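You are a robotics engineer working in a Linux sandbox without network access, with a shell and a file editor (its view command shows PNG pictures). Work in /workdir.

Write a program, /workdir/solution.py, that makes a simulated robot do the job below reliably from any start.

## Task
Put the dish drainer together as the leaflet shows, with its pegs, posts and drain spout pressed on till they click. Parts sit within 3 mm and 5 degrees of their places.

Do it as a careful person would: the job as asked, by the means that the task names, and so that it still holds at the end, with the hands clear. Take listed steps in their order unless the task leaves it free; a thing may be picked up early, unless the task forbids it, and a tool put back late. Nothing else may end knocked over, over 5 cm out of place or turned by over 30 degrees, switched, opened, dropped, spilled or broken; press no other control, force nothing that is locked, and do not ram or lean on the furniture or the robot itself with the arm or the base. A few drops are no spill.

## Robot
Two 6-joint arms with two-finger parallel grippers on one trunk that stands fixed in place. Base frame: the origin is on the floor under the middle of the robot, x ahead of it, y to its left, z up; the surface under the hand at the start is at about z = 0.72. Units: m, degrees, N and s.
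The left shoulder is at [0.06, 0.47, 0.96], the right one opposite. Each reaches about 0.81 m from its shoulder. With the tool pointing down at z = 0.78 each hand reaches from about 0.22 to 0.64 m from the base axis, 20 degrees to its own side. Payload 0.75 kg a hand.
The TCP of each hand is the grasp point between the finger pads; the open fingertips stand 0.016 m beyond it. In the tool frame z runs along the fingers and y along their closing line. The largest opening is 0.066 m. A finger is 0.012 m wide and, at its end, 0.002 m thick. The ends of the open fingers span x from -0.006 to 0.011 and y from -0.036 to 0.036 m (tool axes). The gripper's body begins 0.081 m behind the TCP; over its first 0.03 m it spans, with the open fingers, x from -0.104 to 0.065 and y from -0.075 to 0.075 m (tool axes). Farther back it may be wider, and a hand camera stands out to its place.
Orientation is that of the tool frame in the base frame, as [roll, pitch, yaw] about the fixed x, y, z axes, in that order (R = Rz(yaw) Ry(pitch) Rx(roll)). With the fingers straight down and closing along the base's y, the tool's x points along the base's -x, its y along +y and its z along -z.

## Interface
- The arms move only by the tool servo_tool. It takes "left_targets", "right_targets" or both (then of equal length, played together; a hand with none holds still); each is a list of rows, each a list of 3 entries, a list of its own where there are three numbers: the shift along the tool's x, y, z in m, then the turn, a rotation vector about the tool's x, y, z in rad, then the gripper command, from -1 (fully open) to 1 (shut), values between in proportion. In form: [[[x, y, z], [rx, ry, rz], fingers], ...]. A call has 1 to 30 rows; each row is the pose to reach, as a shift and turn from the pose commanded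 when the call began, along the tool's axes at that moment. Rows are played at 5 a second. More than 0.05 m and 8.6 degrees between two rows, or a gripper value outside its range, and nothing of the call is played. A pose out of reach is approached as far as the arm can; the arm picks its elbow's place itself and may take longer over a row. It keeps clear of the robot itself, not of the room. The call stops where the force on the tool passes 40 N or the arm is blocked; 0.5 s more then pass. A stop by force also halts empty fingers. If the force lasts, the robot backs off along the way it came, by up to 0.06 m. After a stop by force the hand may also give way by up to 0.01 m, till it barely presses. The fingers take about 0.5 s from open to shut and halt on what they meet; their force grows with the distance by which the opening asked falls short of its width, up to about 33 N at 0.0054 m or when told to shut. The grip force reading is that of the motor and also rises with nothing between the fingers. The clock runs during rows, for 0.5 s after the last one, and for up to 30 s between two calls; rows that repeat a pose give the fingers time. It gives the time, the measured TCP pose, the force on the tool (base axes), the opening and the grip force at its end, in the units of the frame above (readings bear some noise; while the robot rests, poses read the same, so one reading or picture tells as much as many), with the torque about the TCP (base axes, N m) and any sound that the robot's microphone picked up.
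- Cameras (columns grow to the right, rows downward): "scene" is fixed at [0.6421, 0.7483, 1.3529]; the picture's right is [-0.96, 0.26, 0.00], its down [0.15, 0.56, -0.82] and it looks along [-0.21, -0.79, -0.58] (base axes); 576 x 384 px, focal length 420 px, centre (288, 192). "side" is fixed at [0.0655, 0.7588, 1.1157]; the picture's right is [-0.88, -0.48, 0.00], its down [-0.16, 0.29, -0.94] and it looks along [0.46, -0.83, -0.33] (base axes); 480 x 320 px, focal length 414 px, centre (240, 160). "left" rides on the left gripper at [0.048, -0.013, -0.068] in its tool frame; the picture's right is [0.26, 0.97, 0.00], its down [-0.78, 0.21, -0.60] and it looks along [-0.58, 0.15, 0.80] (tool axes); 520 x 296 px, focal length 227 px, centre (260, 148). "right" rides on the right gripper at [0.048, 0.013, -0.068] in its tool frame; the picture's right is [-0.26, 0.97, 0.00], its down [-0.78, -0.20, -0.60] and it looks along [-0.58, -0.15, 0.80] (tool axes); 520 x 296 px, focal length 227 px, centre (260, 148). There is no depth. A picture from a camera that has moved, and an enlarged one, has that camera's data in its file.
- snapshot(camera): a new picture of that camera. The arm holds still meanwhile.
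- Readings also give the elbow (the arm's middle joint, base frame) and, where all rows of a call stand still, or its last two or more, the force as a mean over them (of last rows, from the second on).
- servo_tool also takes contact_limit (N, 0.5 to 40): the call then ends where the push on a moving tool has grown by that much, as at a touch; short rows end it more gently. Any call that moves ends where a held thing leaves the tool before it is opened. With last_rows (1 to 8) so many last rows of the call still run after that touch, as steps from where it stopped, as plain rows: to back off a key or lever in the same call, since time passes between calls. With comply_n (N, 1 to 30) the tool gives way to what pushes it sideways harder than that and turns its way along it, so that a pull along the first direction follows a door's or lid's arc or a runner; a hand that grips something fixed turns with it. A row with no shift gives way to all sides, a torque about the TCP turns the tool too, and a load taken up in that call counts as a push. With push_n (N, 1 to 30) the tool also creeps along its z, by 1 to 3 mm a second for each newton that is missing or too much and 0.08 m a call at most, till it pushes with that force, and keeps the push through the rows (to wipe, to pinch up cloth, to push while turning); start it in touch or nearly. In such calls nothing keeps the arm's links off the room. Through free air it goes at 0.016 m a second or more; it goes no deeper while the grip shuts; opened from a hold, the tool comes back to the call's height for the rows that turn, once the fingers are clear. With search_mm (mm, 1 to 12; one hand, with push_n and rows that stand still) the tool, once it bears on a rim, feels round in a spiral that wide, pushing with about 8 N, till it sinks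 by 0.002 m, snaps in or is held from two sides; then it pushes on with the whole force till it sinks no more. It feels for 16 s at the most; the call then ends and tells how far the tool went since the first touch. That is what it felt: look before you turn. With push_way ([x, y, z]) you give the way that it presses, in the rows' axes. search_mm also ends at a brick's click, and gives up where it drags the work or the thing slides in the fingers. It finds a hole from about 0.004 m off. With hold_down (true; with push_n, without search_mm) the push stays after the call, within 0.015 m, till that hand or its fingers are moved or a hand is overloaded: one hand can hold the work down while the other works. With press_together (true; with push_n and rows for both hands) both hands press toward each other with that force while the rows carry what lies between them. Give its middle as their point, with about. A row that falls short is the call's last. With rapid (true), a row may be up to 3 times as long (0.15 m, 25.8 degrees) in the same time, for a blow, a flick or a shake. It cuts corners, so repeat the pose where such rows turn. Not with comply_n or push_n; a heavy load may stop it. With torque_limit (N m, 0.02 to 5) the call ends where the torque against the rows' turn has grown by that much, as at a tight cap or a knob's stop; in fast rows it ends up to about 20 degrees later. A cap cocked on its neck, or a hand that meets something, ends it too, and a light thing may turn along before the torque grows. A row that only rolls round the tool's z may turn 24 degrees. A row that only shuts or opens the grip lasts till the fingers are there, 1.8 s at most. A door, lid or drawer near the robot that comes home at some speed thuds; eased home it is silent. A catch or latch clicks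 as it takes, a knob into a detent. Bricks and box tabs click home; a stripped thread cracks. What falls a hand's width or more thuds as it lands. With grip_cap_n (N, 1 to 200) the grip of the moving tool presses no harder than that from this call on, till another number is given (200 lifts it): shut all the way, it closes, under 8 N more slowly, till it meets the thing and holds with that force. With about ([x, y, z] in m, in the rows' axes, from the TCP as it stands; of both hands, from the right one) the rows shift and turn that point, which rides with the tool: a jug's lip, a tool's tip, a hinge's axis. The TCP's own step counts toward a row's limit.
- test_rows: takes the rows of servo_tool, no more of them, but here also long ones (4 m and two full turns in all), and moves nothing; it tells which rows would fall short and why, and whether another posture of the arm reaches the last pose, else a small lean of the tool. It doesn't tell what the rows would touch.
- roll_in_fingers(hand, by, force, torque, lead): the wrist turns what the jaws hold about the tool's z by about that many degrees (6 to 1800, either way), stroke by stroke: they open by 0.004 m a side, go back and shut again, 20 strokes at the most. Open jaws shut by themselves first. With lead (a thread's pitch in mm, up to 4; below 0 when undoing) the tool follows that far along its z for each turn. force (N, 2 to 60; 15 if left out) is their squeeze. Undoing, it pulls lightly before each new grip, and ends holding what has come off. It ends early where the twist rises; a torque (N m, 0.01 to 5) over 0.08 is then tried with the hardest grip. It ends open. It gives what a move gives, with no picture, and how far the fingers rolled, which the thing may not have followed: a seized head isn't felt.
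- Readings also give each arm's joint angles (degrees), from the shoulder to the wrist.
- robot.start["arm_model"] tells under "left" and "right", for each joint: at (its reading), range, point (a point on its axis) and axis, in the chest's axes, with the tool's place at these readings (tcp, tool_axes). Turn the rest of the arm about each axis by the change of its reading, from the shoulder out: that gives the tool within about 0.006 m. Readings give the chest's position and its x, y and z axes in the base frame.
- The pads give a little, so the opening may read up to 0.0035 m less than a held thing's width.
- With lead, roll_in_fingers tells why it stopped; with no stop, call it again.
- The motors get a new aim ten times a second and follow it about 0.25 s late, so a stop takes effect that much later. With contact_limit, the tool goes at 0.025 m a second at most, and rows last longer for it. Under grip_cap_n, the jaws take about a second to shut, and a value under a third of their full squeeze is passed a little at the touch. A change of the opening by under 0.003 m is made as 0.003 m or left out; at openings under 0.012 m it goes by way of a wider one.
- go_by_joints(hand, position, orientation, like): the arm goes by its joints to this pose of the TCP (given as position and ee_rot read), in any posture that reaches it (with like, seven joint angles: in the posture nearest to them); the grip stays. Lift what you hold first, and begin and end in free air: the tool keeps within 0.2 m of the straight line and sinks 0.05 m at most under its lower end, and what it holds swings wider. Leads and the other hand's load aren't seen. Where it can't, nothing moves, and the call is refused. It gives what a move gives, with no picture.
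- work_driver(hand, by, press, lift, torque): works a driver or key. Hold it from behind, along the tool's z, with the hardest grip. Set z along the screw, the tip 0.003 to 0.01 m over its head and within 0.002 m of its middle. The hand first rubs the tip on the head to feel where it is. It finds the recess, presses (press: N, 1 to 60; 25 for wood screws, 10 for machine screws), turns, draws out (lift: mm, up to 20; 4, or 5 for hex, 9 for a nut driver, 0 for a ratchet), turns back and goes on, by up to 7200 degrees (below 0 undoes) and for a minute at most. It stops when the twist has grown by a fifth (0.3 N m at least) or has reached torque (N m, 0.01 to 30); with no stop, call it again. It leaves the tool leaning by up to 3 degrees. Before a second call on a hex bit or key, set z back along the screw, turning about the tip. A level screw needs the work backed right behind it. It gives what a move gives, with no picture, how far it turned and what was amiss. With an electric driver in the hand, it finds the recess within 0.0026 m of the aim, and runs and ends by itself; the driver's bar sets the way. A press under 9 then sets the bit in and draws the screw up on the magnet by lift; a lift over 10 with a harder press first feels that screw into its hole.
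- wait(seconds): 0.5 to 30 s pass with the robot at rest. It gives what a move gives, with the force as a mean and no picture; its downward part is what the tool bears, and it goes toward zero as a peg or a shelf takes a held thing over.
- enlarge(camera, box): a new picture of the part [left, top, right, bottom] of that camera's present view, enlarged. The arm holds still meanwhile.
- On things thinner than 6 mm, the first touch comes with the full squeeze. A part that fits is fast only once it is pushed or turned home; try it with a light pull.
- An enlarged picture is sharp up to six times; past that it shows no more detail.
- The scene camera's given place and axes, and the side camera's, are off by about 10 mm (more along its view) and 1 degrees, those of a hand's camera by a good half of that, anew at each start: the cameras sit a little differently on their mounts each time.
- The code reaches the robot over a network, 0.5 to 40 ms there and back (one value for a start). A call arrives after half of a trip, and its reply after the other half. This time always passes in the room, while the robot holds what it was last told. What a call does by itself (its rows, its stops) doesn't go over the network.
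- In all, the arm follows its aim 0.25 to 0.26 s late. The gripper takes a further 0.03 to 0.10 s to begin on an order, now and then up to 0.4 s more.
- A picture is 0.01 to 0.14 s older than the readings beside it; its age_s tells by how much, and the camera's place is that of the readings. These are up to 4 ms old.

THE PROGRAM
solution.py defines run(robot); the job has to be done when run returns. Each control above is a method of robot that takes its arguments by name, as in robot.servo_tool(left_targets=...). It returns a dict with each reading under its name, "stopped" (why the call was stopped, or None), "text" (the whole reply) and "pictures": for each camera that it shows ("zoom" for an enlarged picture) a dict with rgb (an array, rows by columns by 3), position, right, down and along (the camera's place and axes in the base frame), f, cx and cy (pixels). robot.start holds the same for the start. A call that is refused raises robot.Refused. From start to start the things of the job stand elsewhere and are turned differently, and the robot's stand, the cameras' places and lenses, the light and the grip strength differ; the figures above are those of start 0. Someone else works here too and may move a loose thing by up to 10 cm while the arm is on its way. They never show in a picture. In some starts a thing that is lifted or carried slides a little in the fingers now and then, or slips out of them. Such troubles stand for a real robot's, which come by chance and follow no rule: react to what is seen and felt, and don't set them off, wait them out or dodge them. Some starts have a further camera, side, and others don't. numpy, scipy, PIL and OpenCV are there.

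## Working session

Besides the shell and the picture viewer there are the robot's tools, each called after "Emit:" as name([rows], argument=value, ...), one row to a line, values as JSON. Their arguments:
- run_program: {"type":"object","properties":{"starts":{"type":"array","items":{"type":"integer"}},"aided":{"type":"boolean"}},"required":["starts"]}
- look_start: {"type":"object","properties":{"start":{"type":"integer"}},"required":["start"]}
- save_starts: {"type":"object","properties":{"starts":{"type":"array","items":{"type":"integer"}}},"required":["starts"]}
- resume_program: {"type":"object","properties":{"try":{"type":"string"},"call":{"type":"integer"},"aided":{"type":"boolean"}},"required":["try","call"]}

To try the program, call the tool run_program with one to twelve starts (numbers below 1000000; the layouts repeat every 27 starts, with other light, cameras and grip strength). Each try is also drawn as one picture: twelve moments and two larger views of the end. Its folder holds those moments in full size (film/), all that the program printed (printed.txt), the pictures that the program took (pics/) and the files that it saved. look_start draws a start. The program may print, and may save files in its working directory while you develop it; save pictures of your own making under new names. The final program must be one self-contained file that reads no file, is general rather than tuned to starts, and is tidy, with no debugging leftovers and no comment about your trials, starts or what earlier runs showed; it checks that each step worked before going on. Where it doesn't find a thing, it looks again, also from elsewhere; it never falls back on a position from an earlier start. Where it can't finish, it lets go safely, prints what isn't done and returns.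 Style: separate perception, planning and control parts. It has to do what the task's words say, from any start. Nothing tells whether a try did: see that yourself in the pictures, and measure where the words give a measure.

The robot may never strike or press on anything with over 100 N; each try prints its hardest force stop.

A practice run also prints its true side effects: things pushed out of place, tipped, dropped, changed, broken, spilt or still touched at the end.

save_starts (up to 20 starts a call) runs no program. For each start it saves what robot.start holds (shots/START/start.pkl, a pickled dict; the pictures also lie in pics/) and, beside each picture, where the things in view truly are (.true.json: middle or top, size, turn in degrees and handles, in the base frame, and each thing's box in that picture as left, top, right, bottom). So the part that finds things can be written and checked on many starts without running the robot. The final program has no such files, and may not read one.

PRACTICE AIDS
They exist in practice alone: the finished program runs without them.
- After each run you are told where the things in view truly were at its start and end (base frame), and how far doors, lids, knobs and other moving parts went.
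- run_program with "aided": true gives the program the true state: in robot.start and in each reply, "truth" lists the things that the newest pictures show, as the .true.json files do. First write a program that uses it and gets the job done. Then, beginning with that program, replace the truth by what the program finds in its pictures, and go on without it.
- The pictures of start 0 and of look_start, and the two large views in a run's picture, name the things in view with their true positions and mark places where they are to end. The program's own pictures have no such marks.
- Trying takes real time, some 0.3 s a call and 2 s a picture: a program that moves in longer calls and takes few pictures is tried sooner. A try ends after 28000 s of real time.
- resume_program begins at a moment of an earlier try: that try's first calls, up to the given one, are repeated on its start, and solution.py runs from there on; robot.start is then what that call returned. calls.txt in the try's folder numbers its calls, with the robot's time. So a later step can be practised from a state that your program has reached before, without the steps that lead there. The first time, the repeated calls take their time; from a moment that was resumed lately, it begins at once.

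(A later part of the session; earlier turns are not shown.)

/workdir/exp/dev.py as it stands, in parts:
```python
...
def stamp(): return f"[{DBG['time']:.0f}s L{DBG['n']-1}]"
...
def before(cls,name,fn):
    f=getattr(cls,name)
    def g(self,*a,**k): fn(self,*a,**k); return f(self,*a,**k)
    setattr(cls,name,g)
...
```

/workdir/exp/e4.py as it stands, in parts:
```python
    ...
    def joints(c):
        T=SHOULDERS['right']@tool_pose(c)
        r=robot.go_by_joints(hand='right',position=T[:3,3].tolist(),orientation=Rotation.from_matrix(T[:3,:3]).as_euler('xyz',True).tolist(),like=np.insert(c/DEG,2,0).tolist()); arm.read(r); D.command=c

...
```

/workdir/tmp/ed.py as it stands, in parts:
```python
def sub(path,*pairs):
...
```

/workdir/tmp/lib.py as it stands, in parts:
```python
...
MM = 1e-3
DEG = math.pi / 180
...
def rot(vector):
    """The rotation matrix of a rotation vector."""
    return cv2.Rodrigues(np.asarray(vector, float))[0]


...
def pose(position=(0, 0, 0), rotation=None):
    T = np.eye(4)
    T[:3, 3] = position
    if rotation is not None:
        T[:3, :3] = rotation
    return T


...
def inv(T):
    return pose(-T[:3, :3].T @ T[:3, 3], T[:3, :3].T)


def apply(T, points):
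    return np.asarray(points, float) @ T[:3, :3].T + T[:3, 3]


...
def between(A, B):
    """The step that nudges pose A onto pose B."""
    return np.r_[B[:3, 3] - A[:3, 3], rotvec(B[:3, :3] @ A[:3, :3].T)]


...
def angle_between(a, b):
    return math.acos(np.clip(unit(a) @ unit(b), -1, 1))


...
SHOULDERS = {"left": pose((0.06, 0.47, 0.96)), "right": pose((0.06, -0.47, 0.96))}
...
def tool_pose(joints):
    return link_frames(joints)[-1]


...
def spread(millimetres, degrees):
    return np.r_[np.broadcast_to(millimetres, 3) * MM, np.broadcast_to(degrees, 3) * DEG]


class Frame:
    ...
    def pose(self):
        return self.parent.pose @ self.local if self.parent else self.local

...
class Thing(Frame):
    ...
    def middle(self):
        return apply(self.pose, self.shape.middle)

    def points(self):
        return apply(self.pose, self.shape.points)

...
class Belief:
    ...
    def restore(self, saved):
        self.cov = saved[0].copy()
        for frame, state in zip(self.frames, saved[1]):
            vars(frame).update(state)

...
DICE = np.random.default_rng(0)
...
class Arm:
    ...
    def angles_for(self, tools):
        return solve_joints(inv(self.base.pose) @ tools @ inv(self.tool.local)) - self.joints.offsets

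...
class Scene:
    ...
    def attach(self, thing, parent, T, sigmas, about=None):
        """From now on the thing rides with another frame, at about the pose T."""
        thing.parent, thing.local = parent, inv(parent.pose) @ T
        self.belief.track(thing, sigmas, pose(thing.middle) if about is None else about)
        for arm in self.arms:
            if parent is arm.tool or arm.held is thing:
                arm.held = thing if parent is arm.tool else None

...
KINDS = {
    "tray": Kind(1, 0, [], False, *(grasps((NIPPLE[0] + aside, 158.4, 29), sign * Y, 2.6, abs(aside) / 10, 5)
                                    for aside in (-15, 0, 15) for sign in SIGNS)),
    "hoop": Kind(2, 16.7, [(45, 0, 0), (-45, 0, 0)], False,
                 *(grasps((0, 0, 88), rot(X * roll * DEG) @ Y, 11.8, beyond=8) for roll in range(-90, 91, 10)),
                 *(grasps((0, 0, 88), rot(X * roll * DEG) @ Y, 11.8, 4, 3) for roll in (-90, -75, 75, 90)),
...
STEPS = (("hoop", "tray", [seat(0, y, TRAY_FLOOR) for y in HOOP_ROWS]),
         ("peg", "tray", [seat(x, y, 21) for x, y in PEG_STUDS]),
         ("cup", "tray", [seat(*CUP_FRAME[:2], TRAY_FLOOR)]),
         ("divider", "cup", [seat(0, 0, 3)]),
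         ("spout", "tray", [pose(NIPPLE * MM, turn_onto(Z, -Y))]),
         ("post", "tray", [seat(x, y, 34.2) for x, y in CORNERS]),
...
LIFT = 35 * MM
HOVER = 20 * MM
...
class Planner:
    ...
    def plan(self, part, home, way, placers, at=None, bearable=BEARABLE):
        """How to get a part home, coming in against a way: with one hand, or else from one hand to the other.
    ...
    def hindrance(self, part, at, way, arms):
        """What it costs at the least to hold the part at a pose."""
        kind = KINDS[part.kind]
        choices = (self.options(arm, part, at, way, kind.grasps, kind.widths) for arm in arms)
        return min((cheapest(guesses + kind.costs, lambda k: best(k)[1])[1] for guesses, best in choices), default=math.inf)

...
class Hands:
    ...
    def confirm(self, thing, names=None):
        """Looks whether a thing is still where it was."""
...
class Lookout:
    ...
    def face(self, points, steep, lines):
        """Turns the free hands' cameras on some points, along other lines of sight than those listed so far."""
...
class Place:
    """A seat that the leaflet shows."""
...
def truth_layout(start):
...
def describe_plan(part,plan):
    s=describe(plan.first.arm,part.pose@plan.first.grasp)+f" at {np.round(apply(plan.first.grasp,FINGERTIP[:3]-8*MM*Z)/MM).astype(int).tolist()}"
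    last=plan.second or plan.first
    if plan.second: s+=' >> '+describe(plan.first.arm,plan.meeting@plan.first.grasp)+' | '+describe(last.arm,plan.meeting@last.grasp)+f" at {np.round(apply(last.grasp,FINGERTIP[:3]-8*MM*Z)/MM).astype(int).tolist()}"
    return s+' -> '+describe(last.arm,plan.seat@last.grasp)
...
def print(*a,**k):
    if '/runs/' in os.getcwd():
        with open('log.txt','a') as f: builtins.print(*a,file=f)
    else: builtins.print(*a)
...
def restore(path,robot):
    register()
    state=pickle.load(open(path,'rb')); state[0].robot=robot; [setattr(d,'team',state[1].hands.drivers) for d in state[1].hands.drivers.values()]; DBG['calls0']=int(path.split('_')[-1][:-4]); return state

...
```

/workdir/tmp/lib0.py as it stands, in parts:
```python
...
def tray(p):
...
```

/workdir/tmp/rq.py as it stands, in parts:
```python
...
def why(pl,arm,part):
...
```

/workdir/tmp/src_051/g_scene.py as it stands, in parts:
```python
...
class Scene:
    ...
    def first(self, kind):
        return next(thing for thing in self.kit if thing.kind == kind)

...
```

Emit:
run_program(starts=[2141,2289,2375], aided=true)

```text
start 2141: the program ran to its end; ended at 436 s after 601 calls; force stops 0; side effects: none; picture: runs/054_start2141/film.png
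truly, at the start (base frame, m): plate hoop middle [0.44, 0.28, 0.775], turned -90.0 degrees; plate hoop middle [0.44, 0.248, 0.775], turned -90.0 degrees; plate hoop middle [0.44, 0.216, 0.775], turned -90.0 degrees; plate hoop middle [0.44, 0.184, 0.775], turned -90.0 degrees; cutlery cup middle [0.324, 0.184, 0.757], turned -45.0 degrees; orange divider middle [0.3, 0.28, 0.774], turned -90.0 degrees; side rail middle [0.229, -0.109, 0.726], turned -91.0 degrees; side rail middle [0.531, -0.088, 0.726], turned -92.0 degrees; yellow tumbler peg middle [0.434, -0.318, 0.778], turned -90.0 degrees; yellow tumbler peg middle [0.434, -0.37, 0.778], turned -90.0 degrees; yellow tumbler peg middle [0.434, -0.422, 0.778], turned -90.0 degrees; white corner post middle [0.486, -0.292, 0.772], turned -90.0 degrees; white corner post middle [0.486, -0.344, 0.772], turned -90.0 degrees; white corner post middle [0.486, -0.396, 0.772], turned -90.0 degrees; white corner post middle [0.486, -0.448, 0.772], turned -90.0 degrees; grey drain spout middle [0.347, -0.384, 0.73], turned -107.0 degrees
truly, at the end (base frame, m): plate hoop middle [0.44, 0.28, 0.775], turned -90.0 degrees; plate hoop middle [0.44, 0.248, 0.775], turned -90.0 degrees; plate hoop middle [0.44, 0.216, 0.775], turned -90.0 degrees; plate hoop middle [0.44, 0.184, 0.775], turned -90.0 degrees; cutlery cup middle [0.324, 0.184, 0.757], turned -45.0 degrees; orange divider middle [0.3, 0.28, 0.774], turned -90.0 degrees; side rail middle [0.299, -0.051, 0.831], turned -90.0 degrees; side rail middle [0.531, -0.088, 0.726], turned -92.0 degrees; yellow tumbler peg middle [0.434, -0.318, 0.778], turned -90.0 degrees; yellow tumbler peg middle [0.434, -0.37, 0.778], turned -90.0 degrees; yellow tumbler peg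 middle [0.434, -0.422, 0.778], turned -90.0 degrees; white corner post middle [0.3, 0.095, 0.798], turned -121.0 degrees; white corner post middle [0.3, -0.195, 0.798], turned -14.0 degrees; white corner post middle [0.486, -0.396, 0.772], turned -90.0 degrees; white corner post middle [0.486, -0.448, 0.772], turned -90.0 degrees; grey drain spout middle [0.347, -0.384, 0.73], turned -107.0 degrees

start 2289: the program ran to its end; ended at 309 s after 402 calls; force stops 0; side effects: none; picture: runs/054_start2289/film.png
truly, at the start (base frame, m): plate hoop middle [0.54, 0.38, 0.775], turned -90.0 degrees; plate hoop middle [0.54, 0.348, 0.775], turned -90.0 degrees; plate hoop middle [0.54, 0.316, 0.775], turned -90.0 degrees; plate hoop middle [0.54, 0.284, 0.775], turned -90.0 degrees; cutlery cup middle [0.414, 0.259, 0.757], turned -82.0 degrees; orange divider middle [0.4, 0.38, 0.774], turned -90.0 degrees; side rail middle [0.339, -0.045, 0.726], turned 89.0 degrees; side rail middle [0.631, 0.086, 0.726], turned -89.0 degrees; yellow tumbler peg middle [0.534, -0.218, 0.778], turned -90.0 degrees; yellow tumbler peg middle [0.534, -0.27, 0.778], turned -90.0 degrees; yellow tumbler peg middle [0.534, -0.322, 0.778], turned -90.0 degrees; white corner post middle [0.586, -0.192, 0.772], turned -90.0 degrees; white corner post middle [0.586, -0.244, 0.772], turned -90.0 degrees; white corner post middle [0.586, -0.296, 0.772], turned -90.0 degrees; white corner post middle [0.586, -0.348, 0.772], turned -90.0 degrees; grey drain spout middle [0.446, -0.161, 0.73], turned 19.0 degrees
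truly, at the end (base frame, m): plate hoop middle [0.54, 0.38, 0.775], turned -90.0 degrees; plate hoop middle [0.54, 0.348, 0.775], turned -90.0 degrees; plate hoop middle [0.54, 0.316, 0.775], turned -90.0 degrees; plate hoop middle [0.54, 0.284, 0.775], turned -90.0 degrees; cutlery cup middle [0.414, 0.259, 0.757], turned -82.0 degrees; orange divider middle [0.4, 0.38, 0.774], turned -90.0 degrees; side rail middle [0.339, -0.045, 0.726], turned 89.0 degrees; side rail middle [0.631, 0.086, 0.726], turned -89.0 degrees; yellow tumbler peg middle [0.534, -0.218, 0.778], turned -90.0 degrees; yellow tumbler peg middle [0.534, -0.27, 0.778], turned -90.0 degrees; yellow tumbler peg middle [0.534, -0.322, 0.778], turned -90.0 degrees; white corner post middle [0.586, -0.192, 0.772], turned -90.0 degrees; white corner post middle [0.586, -0.244, 0.772], turned -90.0 degrees; white corner post middle [0.586, -0.296, 0.772], turned -90.0 degrees; white corner post middle [0.586, -0.348, 0.772], turned -90.0 degrees; grey drain spout middle [0.444, -0.139, 0.743], turned -180.0 degrees

start 2375: the program ran to its end; ended at 441 s after 462 calls; force stops 0; side effects: none; picture: runs/054_start2375/film.png
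truly, at the start (base frame, m): plate hoop middle [0.54, 0.23, 0.775], turned -90.0 degrees; plate hoop middle [0.54, 0.198, 0.775], turned -90.0 degrees; plate hoop middle [0.54, 0.166, 0.775], turned -90.0 degrees; plate hoop middle [0.54, 0.134, 0.775], turned -90.0 degrees; cutlery cup middle [0.409, 0.122, 0.757], turned 94.0 degrees; orange divider middle [0.4, 0.23, 0.774], turned -90.0 degrees; side rail middle [0.342, -0.235, 0.726], turned 95.0 degrees; side rail middle [0.644, -0.14, 0.726], turned -88.0 degrees; yellow tumbler peg middle [0.534, -0.368, 0.778], turned -90.0 degrees; yellow tumbler peg middle [0.534, -0.42, 0.778], turned -90.0 degrees; yellow tumbler peg middle [0.534, -0.472, 0.778], turned -90.0 degrees; white corner post middle [0.586, -0.342, 0.772], turned -90.0 degrees; white corner post middle [0.586, -0.394, 0.772], turned -90.0 degrees; white corner post middle [0.586, -0.446, 0.772], turned -90.0 degrees; white corner post middle [0.586, -0.498, 0.772], turned -90.0 degrees; grey drain spout middle [0.522, -0.298, 0.73], turned 10.0 degrees
truly, at the end (base frame, m): plate hoop middle [0.54, 0.23, 0.775], turned -90.0 degrees; plate hoop middle [0.54, 0.198, 0.775], turned -90.0 degrees; plate hoop middle [0.54, 0.166, 0.775], turned -90.0 degrees; plate hoop middle [0.54, 0.134, 0.775], turned -90.0 degrees; cutlery cup middle [0.358, 0.138, 0.757], turned 94.0 degrees; orange divider middle [0.4, 0.23, 0.774], turned -90.0 degrees; side rail middle [0.342, -0.235, 0.726], turned 95.0 degrees; side rail middle [0.644, -0.14, 0.726], turned -88.0 degrees; yellow tumbler peg middle [0.534, -0.368, 0.778], turned -90.0 degrees; yellow tumbler peg middle [0.534, -0.42, 0.778], turned -90.0 degrees; yellow tumbler peg middle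 [0.534, -0.472, 0.778], turned -90.0 degrees; white corner post middle [0.586, -0.342, 0.772], turned -90.0 degrees; white corner post middle [0.586, -0.394, 0.772], turned -90.0 degrees; white corner post middle [0.586, -0.446, 0.772], turned -90.0 degrees; white corner post middle [0.586, -0.498, 0.772], turned -90.0 degrees; grey drain spout middle [0.44, -0.285, 0.743], turned 179.0 degrees
```

```bash
cd /workdir && for s in 2141 2289 2375; do echo == $s; grep -E "TEXT|DONE|NOT YET|Trying|Letting|rearrange|=====|together|Not done|stoop|Error" runs/054_start$s/log.txt | cut -c1-150; grep " press " runs/054_start$s/log.txt | awk '{printf "%s ",$4}'; echo; done
```

```text
== 2141
   TEXT ["left hand out of reach, approached as far as the arm can: row 10 (row 10: the arm would meet the robot's body; short by 0.011 m and 2.0 degr
[189s L8] ===== post 0 r tilt 20 roll 0 q [15, 36, 87, 19, 65, -116] at [0, -1, 82] -> r tilt 20 roll 0 q [68, 48, 60, -5, 53, 8]
   TEXT ['heard: snap']
[255s L23] DONE post [ 0.01 -0.06  0.15] [-0.08  0.04 -0.03] truth-est [-3.87 -1.01 -0.36] tilt 0 yaw -121.0
[255s L24] ===== post 0 r tilt 0 roll -0 q [17, 30, 95, -2, 55, 16] at [0, 0, 82] -> r tilt 0 roll 0 q [49, 15, 114, -2, 51, 48]
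   TEXT ['heard: snap']
[313s L38] DONE post [-0.06  0.04  0.14] [0.07 0.08 0.08] truth-est [-3.65 -0.61  0.38] tilt 0 yaw -14.0
[313s L39] ===== rail 8 r tilt 20 roll 20 q [56, 40, 99, 19, 55, -47] at [0, -3, 13] -> r tilt 20 roll 20 q [54, 43, 68, 15, 82, -42]
[349s L41] stoop 1.9 -> 1.8 G 0.0 w 24.8 F [-1. -2.  1.] sup -1.00 
[398s L50] DONE rail [-0.5   0.39  0.15] [-0.42 -0.03  0.07] truth-est [-3.88 -1.05 -0.02] tilt 0 yaw -90.0
The drainer is put together.
8.5 12.0 15.5 19.0 22.5 8.5 12.0 15.5 19.0 
== 2289
[137s L7] ===== spout 1 r tilt 7 roll -0 q [40, 45, 85, -7, 46, 25] at [2, 0, 30] -> r tilt 10 roll 0 q [44, 52, 68, -11, 69, 138]
   TEXT ['heard: snap']
[230s L25] NOT YET spout [-0.46 -0.03  0.  ] [0.25 0.77 0.14] truth-est [-5.12 -1.68 -0.46] tilt 90 yaw -179.0
[281s L40] DONE spout [-0.14 -0.13 -0.24] [0.34 0.65 0.12] truth-est [-5.2  -2.29 -0.65] tilt 90 yaw -180.0
The drainer is put together.
8.5 12.0 15.5 19.0 22.5 8.5 12.0 15.5 19.0 22.5 26.0 
== 2375
[188s L11] ===== spout 3 r tilt 15 roll -3 q [26, 50, 75, -16, 63, 112] at [4, -1, 25] -> r tilt 3 roll -3 q [0, 29, 117, 4, 34, 144]
[234s L16] NOT YET spout [ -3.23  37.64 174.54] [ 29.12 -10.87  -0.85] truth-est [ 2.77 -3.52 -1.94] tilt 93 yaw -141.0
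[234s L17] ===== spout 0 r tilt 3 roll 0 q [0, 30, 116, 4, 35, -127] at [2, -1, 30] -> r tilt 0 roll 0 q [25, 35, 102, -1, 43, -67]
   TEXT ['heard: snap']
[329s L35] NOT YET spout [1.4  0.29 0.52] [-0.32 -0.58 -0.21] truth-est [ 2.42 -3.03 -2.34] tilt 90 yaw 179.0
[415s L51] DONE spout [ 1.19 -0.32  0.59] [-0.08 -0.63  0.15] truth-est [ 3.2  -3.33 -2.6 ] tilt 90 yaw 179.0
The drainer is put together.
8.5 12.0 15.5 19.0 22.5 26.0 8.5 12.0 15.5 19.0 22.5 26.0 
```

```bash
cd /workdir/tmp && cat > rr.py <<'E'
from rq import *
import glob
def loaded(run):
    sc,job=restore(glob.glob(f'/workdir/runs/{run}/ck_*rail*.pkl')[0],None)
    places=[Place(sc,k,b,s) for k,b,ss in STEPS for s in ss]; used=[p.part for p in places if p.part]
    for p in places[:15]:
        if not p.part:
            part=max((t for t in sc.kit if t.kind==p.kind and t not in used),key=lambda t:t.middle[0]); used.append(part); sc.attach(part,p.base,p.home,spread(1,1))
    return sc,places,[t for t in sc.kit if t.kind=='rail' and t not in used][0]
if __name__=='__main__':
    sc,places,rail=loaded('054_start2141'); pl=Planner(sc); goal=places[15].home,Z*(KINDS['rail'].mouth+HOVER),sc.arms
    print(rail.middle/MM,sc.table.pose[2,3])
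    for a in sc.arms: print(a.side,a.joints.offsets/DEG,between(SHOULDERS[a.side],a.base.pose)/spread(1,1)); why(pl,a,rail)
    for c in (1,.6,.36,.1):
        pl.caution=c; plan=pl.plan(rail,*goal); print(c,plan.cost,pl.hindrance(rail,rail.pose,Z*LIFT,sc.arms),pl.hindrance(rail,*goal),plan.first and describe_plan(rail,plan))
E
python3 rr.py
```

```text
[ 232.73 -108.26  726.47] 0.7196105097686447
left [-0.04 -0.02 -0.18  0.28 -0.18  1.45] [ 1.81 -0.54  1.39  0.21  0.07 -0.03]
     l tilt 15 roll 15 q [-62, 46, 84, -16, 58, -143] [ 4.  4. -1.  4.  9.  3.]
     l tilt 15 roll -15 q [-62, 47, 83, -15, 59, 36] [ 4.  4. -1.  5.  9.  3.]
right [-0.22 -0.29 -0.67  0.98 -0.04  1.01] [ 0.28 -0.36 -1.96  0.39  0.66 -0.15]
     r tilt 32 roll -25 q [29, 28, 134, 47, 41, 80] [11. 10.  6. 19. 18. 18.]
     r tilt 38 roll 25 q [24, 29, 138, 62, 42, -118] [ 8.  6.  3. 19. 18. 10.]
1 13.044900987051783 12.845403436079497 1.3770693151044324e-05 r tilt 22 roll -20 q [36, 26, 133, 32, 37, 98] at [-148, -3, 13] -> r tilt 22 roll -20 q [37, 20, 110, 21, 63, 115]
0.6 8.252837953683862 8.163109878243224 1.3770693151044324e-05 l tilt 15 roll -15 q [-65, 57, 62, -15, 69, 30] at [84, -2, 12] -> l tilt 15 roll -15 q [-56, 43, 67, -13, 79, 36]
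0.36 8.195907981013058 8.271586116829969 1.3770693151044324e-05 l tilt 18 roll -15 q [-65, 54, 68, -21, 58, 35] at [64, -2, 13] -> l tilt 18 roll -15 q [-55, 40, 73, -20, 69, 40]
0.1 8.14393242952298 8.320461075632945 1.3770693151044324e-05 l tilt 18 roll 15 q [-65, 57, 62, -21, 60, -147] at [43, -2, 13] -> l tilt 18 roll 15 q [-56, 43, 68, -19, 70, -142]
```

View /workdir/runs/052_start2141/film.png

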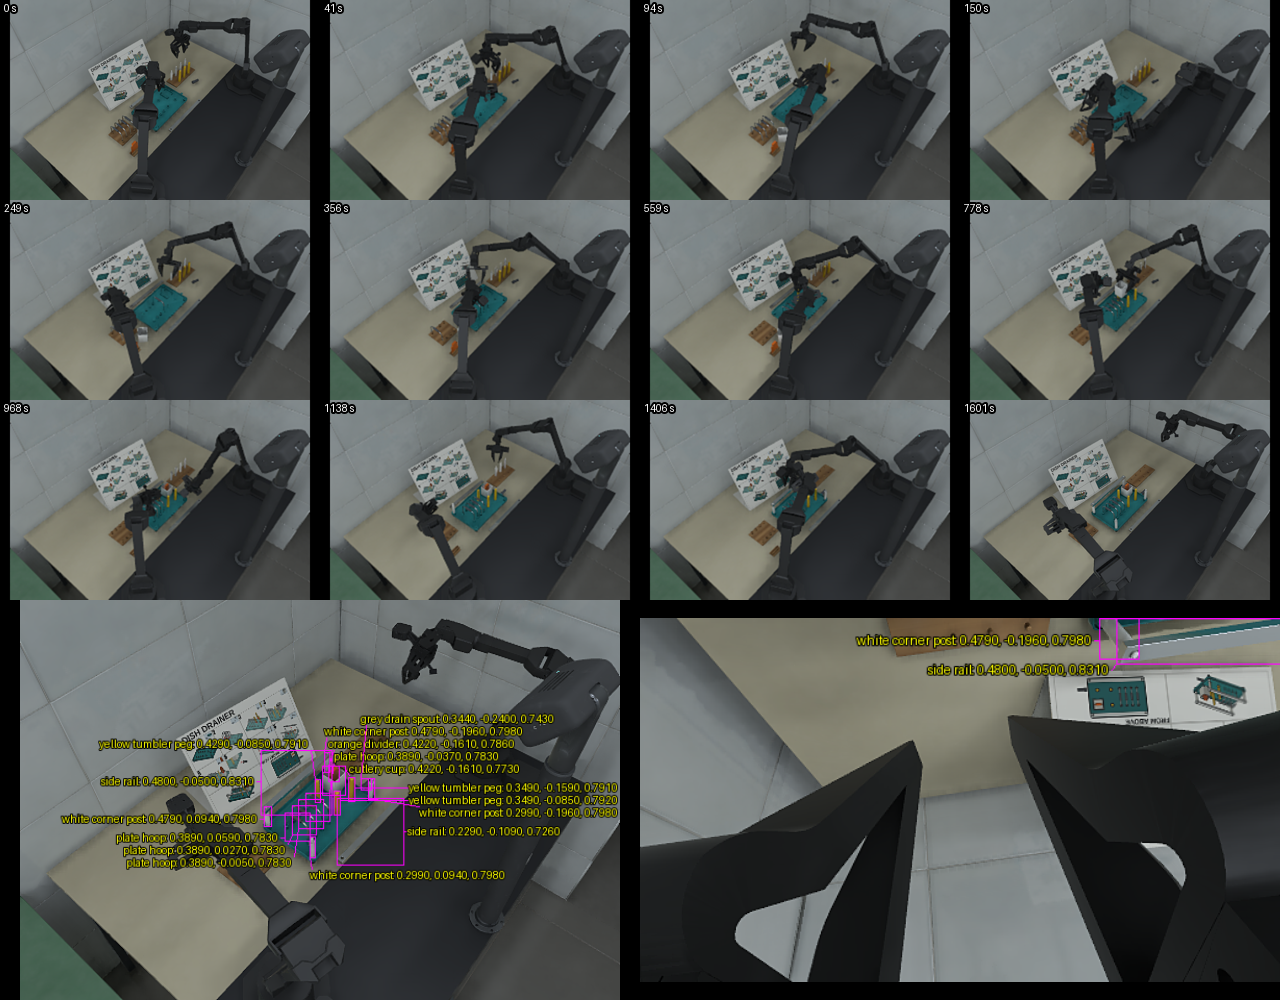

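```bash
cd /workdir/tmp && python3 - <<'E'
from rp import *
import glob
np.set_printoptions(precision=0)
for d in sorted(glob.glob('/workdir/runs/04[67]_*')+glob.glob('/workdir/runs/051_*')):
    st=int(d.split('start')[1]); W=truth_layout(st); line=f'{st} L{st%27}'
    for pat in ('ck_0hoop*','ck_14rail*'):
        fs=sorted(glob.glob(d+'/'+pat))
        if not fs: continue
        sc,job=restore(fs[0],None)
        b=sc.first('peg board').pose[:3,3]-dict(W)['peg board'][:3,3]
        r=min((t for t in sc.kit if t.kind=='rail'),key=lambda t:t.middle[0]); T=min((T for k,T in W if k=='rail'),key=lambda T:T[0,3])
        line+=f" | board {b/MM} rail {(r.middle-apply(T,r.shape.middle))/MM} tilt {angle_between(r.pose[:3,2],Z)/DEG:.0f}"
    print(line)
E
sed -n '/def lose/,/^$/p;/def follow/,/^$/p' ../src/g_scene.py; grep -n -A3 "^SIDES_UP" ../src/d_models.py
```

```text
244 L1 | board [-1.  2.  0.] rail [0. 2. 1.] tilt 0 | board [-3.  0. -1.] rail [-1.  1. -1.] tilt 0
273 L3 | board [ 3.  5. -2.] rail [ 2.  4. -2.] tilt 0 | board [ 3.  4. -1.] rail [ 2.  3. -1.] tilt 0
730 L1 | board [ 0. -0.  1.] rail [3. 0. 2.] tilt 0 | board [-0. -3.  2.] rail [ 3. -2.  2.] tilt 0
759 L3 | board [-1.  4.  0.] rail [-1.  3.  0.] tilt 0 | board [4. 1. 1.] rail [4. 0. 1.] tilt 0
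794 L11 | board [-0.  2. -3.] rail [ 55.  80. 102.] tilt 1 | board [ 1.  2. -3.] rail [-0.  1. -2.] tilt 0
833 L23 | board [-4.  1.  3.] rail [-3.  2.  4.] tilt 0 | board [-3.  1.  3.] rail [-2.  1.  3.] tilt 0
1001 L2 | board [ 4. -0.  9.] rail [5. 0. 8.] tilt 0
1032 L6 | board [ 1. -0.  1.] rail [1. 1. 1.] tilt 0 | board [4. 2. 1.] rail [4. 3. 1.] tilt 0
1061 L8 | board [4. 2. 0.] rail [4. 2. 0.] tilt 0 | board [4. 1. 1.] rail [4. 0. 1.] tilt 1
1089 L9 | board [6. 5. 1.] rail [4. 2. 1.] tilt 0 | board [4. 7. 1.] rail [1. 4. 1.] tilt 0
1117 L10 | board [-6. -1. -0.] rail [-5.  0.  0.] tilt 0 | board [-6. -0.  0.] rail [-5.  1.  0.] tilt 0
1147 L13 | board [ 9. -1. -1.] rail [ 9. -1. -2.] tilt 0 | board [ 8. -1. -1.] rail [ 9. -1. -1.] tilt 0
1177 L16 | board [1. 3. 0.] rail [1. 2. 1.] tilt 0 | board [7. 5. 2.] rail [5. 4. 3.] tilt 0
1206 L18 | board [-3.  6.  1.] rail [-4.  4.  1.] tilt 0 | board [4. 1. 1.] rail [4. 1. 1.] tilt 0
1236 L21 | board [4. 5. 2.] rail [3. 4. 2.] tilt 0 | board [7. 6. 4.] rail [5. 3. 3.] tilt 0
1267 L25 | board [-2.  8.  0.] rail [-3.  7. -1.] tilt 0 | board [-2.  6. -0.] rail [-3.  5. -1.] tilt 0
1295 L26 | board [1. 5. 2.] rail [ 1.  2. -1.] tilt 0 | board [-1.  1.  0.] rail [-1.  1. -0.] tilt 1
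1310 L14 | board [6. 2. 1.] rail [6. 1. 1.] tilt 0 | board [8. 2. 1.] rail [6. 1. 1.] tilt 0
1757 L2 | board [1. 6. 1.] rail [-1.  5.  1.] tilt 0 | board [1. 7. 1.] rail [-0.  6.  1.] tilt 0
1782 L0 | board [-4. -0. -1.] rail [-4.  1. -1.] tilt 0 | board [-5. -1. -1.] rail [-4.  0. -1.] tilt 1
1814 L5 | board [2. 3. 2.] rail [0. 2. 2.] tilt 0 | board [-1.  5.  1.] rail [-2.  4.  1.] tilt 0
1843 L7 | board [3. 0. 0.] rail [ 2. -2.  0.] tilt 0 | board [ 3. -2. -0.] rail [ 2. -2. -0.] tilt 0
1875 L12 | board [-0. -2. -1.] rail [-2. -3. -0.] tilt 0 | board [4. 1. 0.] rail [ 2. -0.  0.] tilt 0
1905 L15 | board [-0.  1. -1.] rail [-1.  1.  0.] tilt 0 | board [ 3. -2. -1.] rail [ 3. -2. -1.] tilt 1
1934 L17 | board [ 1. -1.  1.] rail [ 2. -1.  1.] tilt 0 | board [ 4. -6.  3.] rail [ 6. -6.  3.] tilt 0
1963 L19 | board [ 1.  2. -0.] rail [ 1. -0. -1.] tilt 0 | board [1. 2. 1.] rail [1. 1. 0.] tilt 0
1991 L20 | board [-5.  1.  1.] rail [-4.  1.  1.] tilt 0 | board [ 0.  2. -1.] rail [ 1.  2. -1.] tilt 0
2020 L22 | board [5. 1. 0.] rail [4. 0. 0.] tilt 0 | board [ 7. -7.  0.] rail [ 8. -7. -0.] tilt 0
    def follow(self, thing, pictures, slacks, pivot, due=DOUBTFUL):
        """Follows a thing that may have moved by one of these amounts. Tells whether it still seems to be there."""
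        loosen = functools.partial(self.belief.loosen, thing, about=pivot)
        merits = [self.try_out(thing, functools.partial(loosen, slack), pictures) for slack in slacks]
        if merits[0] is None:
            loosen(slacks[0])
        elif (best := max(merit or 0 for merit in merits)) > due:
            loosen(next(slack for slack, merit in zip(slacks, merits) if (merit or 0) > best - 0.025))
        else:
            return False
        self.fit(pictures)
        return True

    def lose(self, thing):
        self.attach(thing, self.table, thing.pose, spread(1, 1))
        for member in self.family(thing)[1:]:
            self.belief.loosen(member, spread(0.5, 3))
        if thing not in self.missing:
            self.missing.append(thing)
219:SIDES_UP = {"hoop": [(0, 1, 0.035)], "peg": [(1, 0, -0.028), Z], "post": [X, Z], "cup": [Z, X, Y, -Z],
220-            "divider": [(1, 0, 0.05)], "spout": [(1, 0, -0.055), Z], "rail": [Z, Y]}
```

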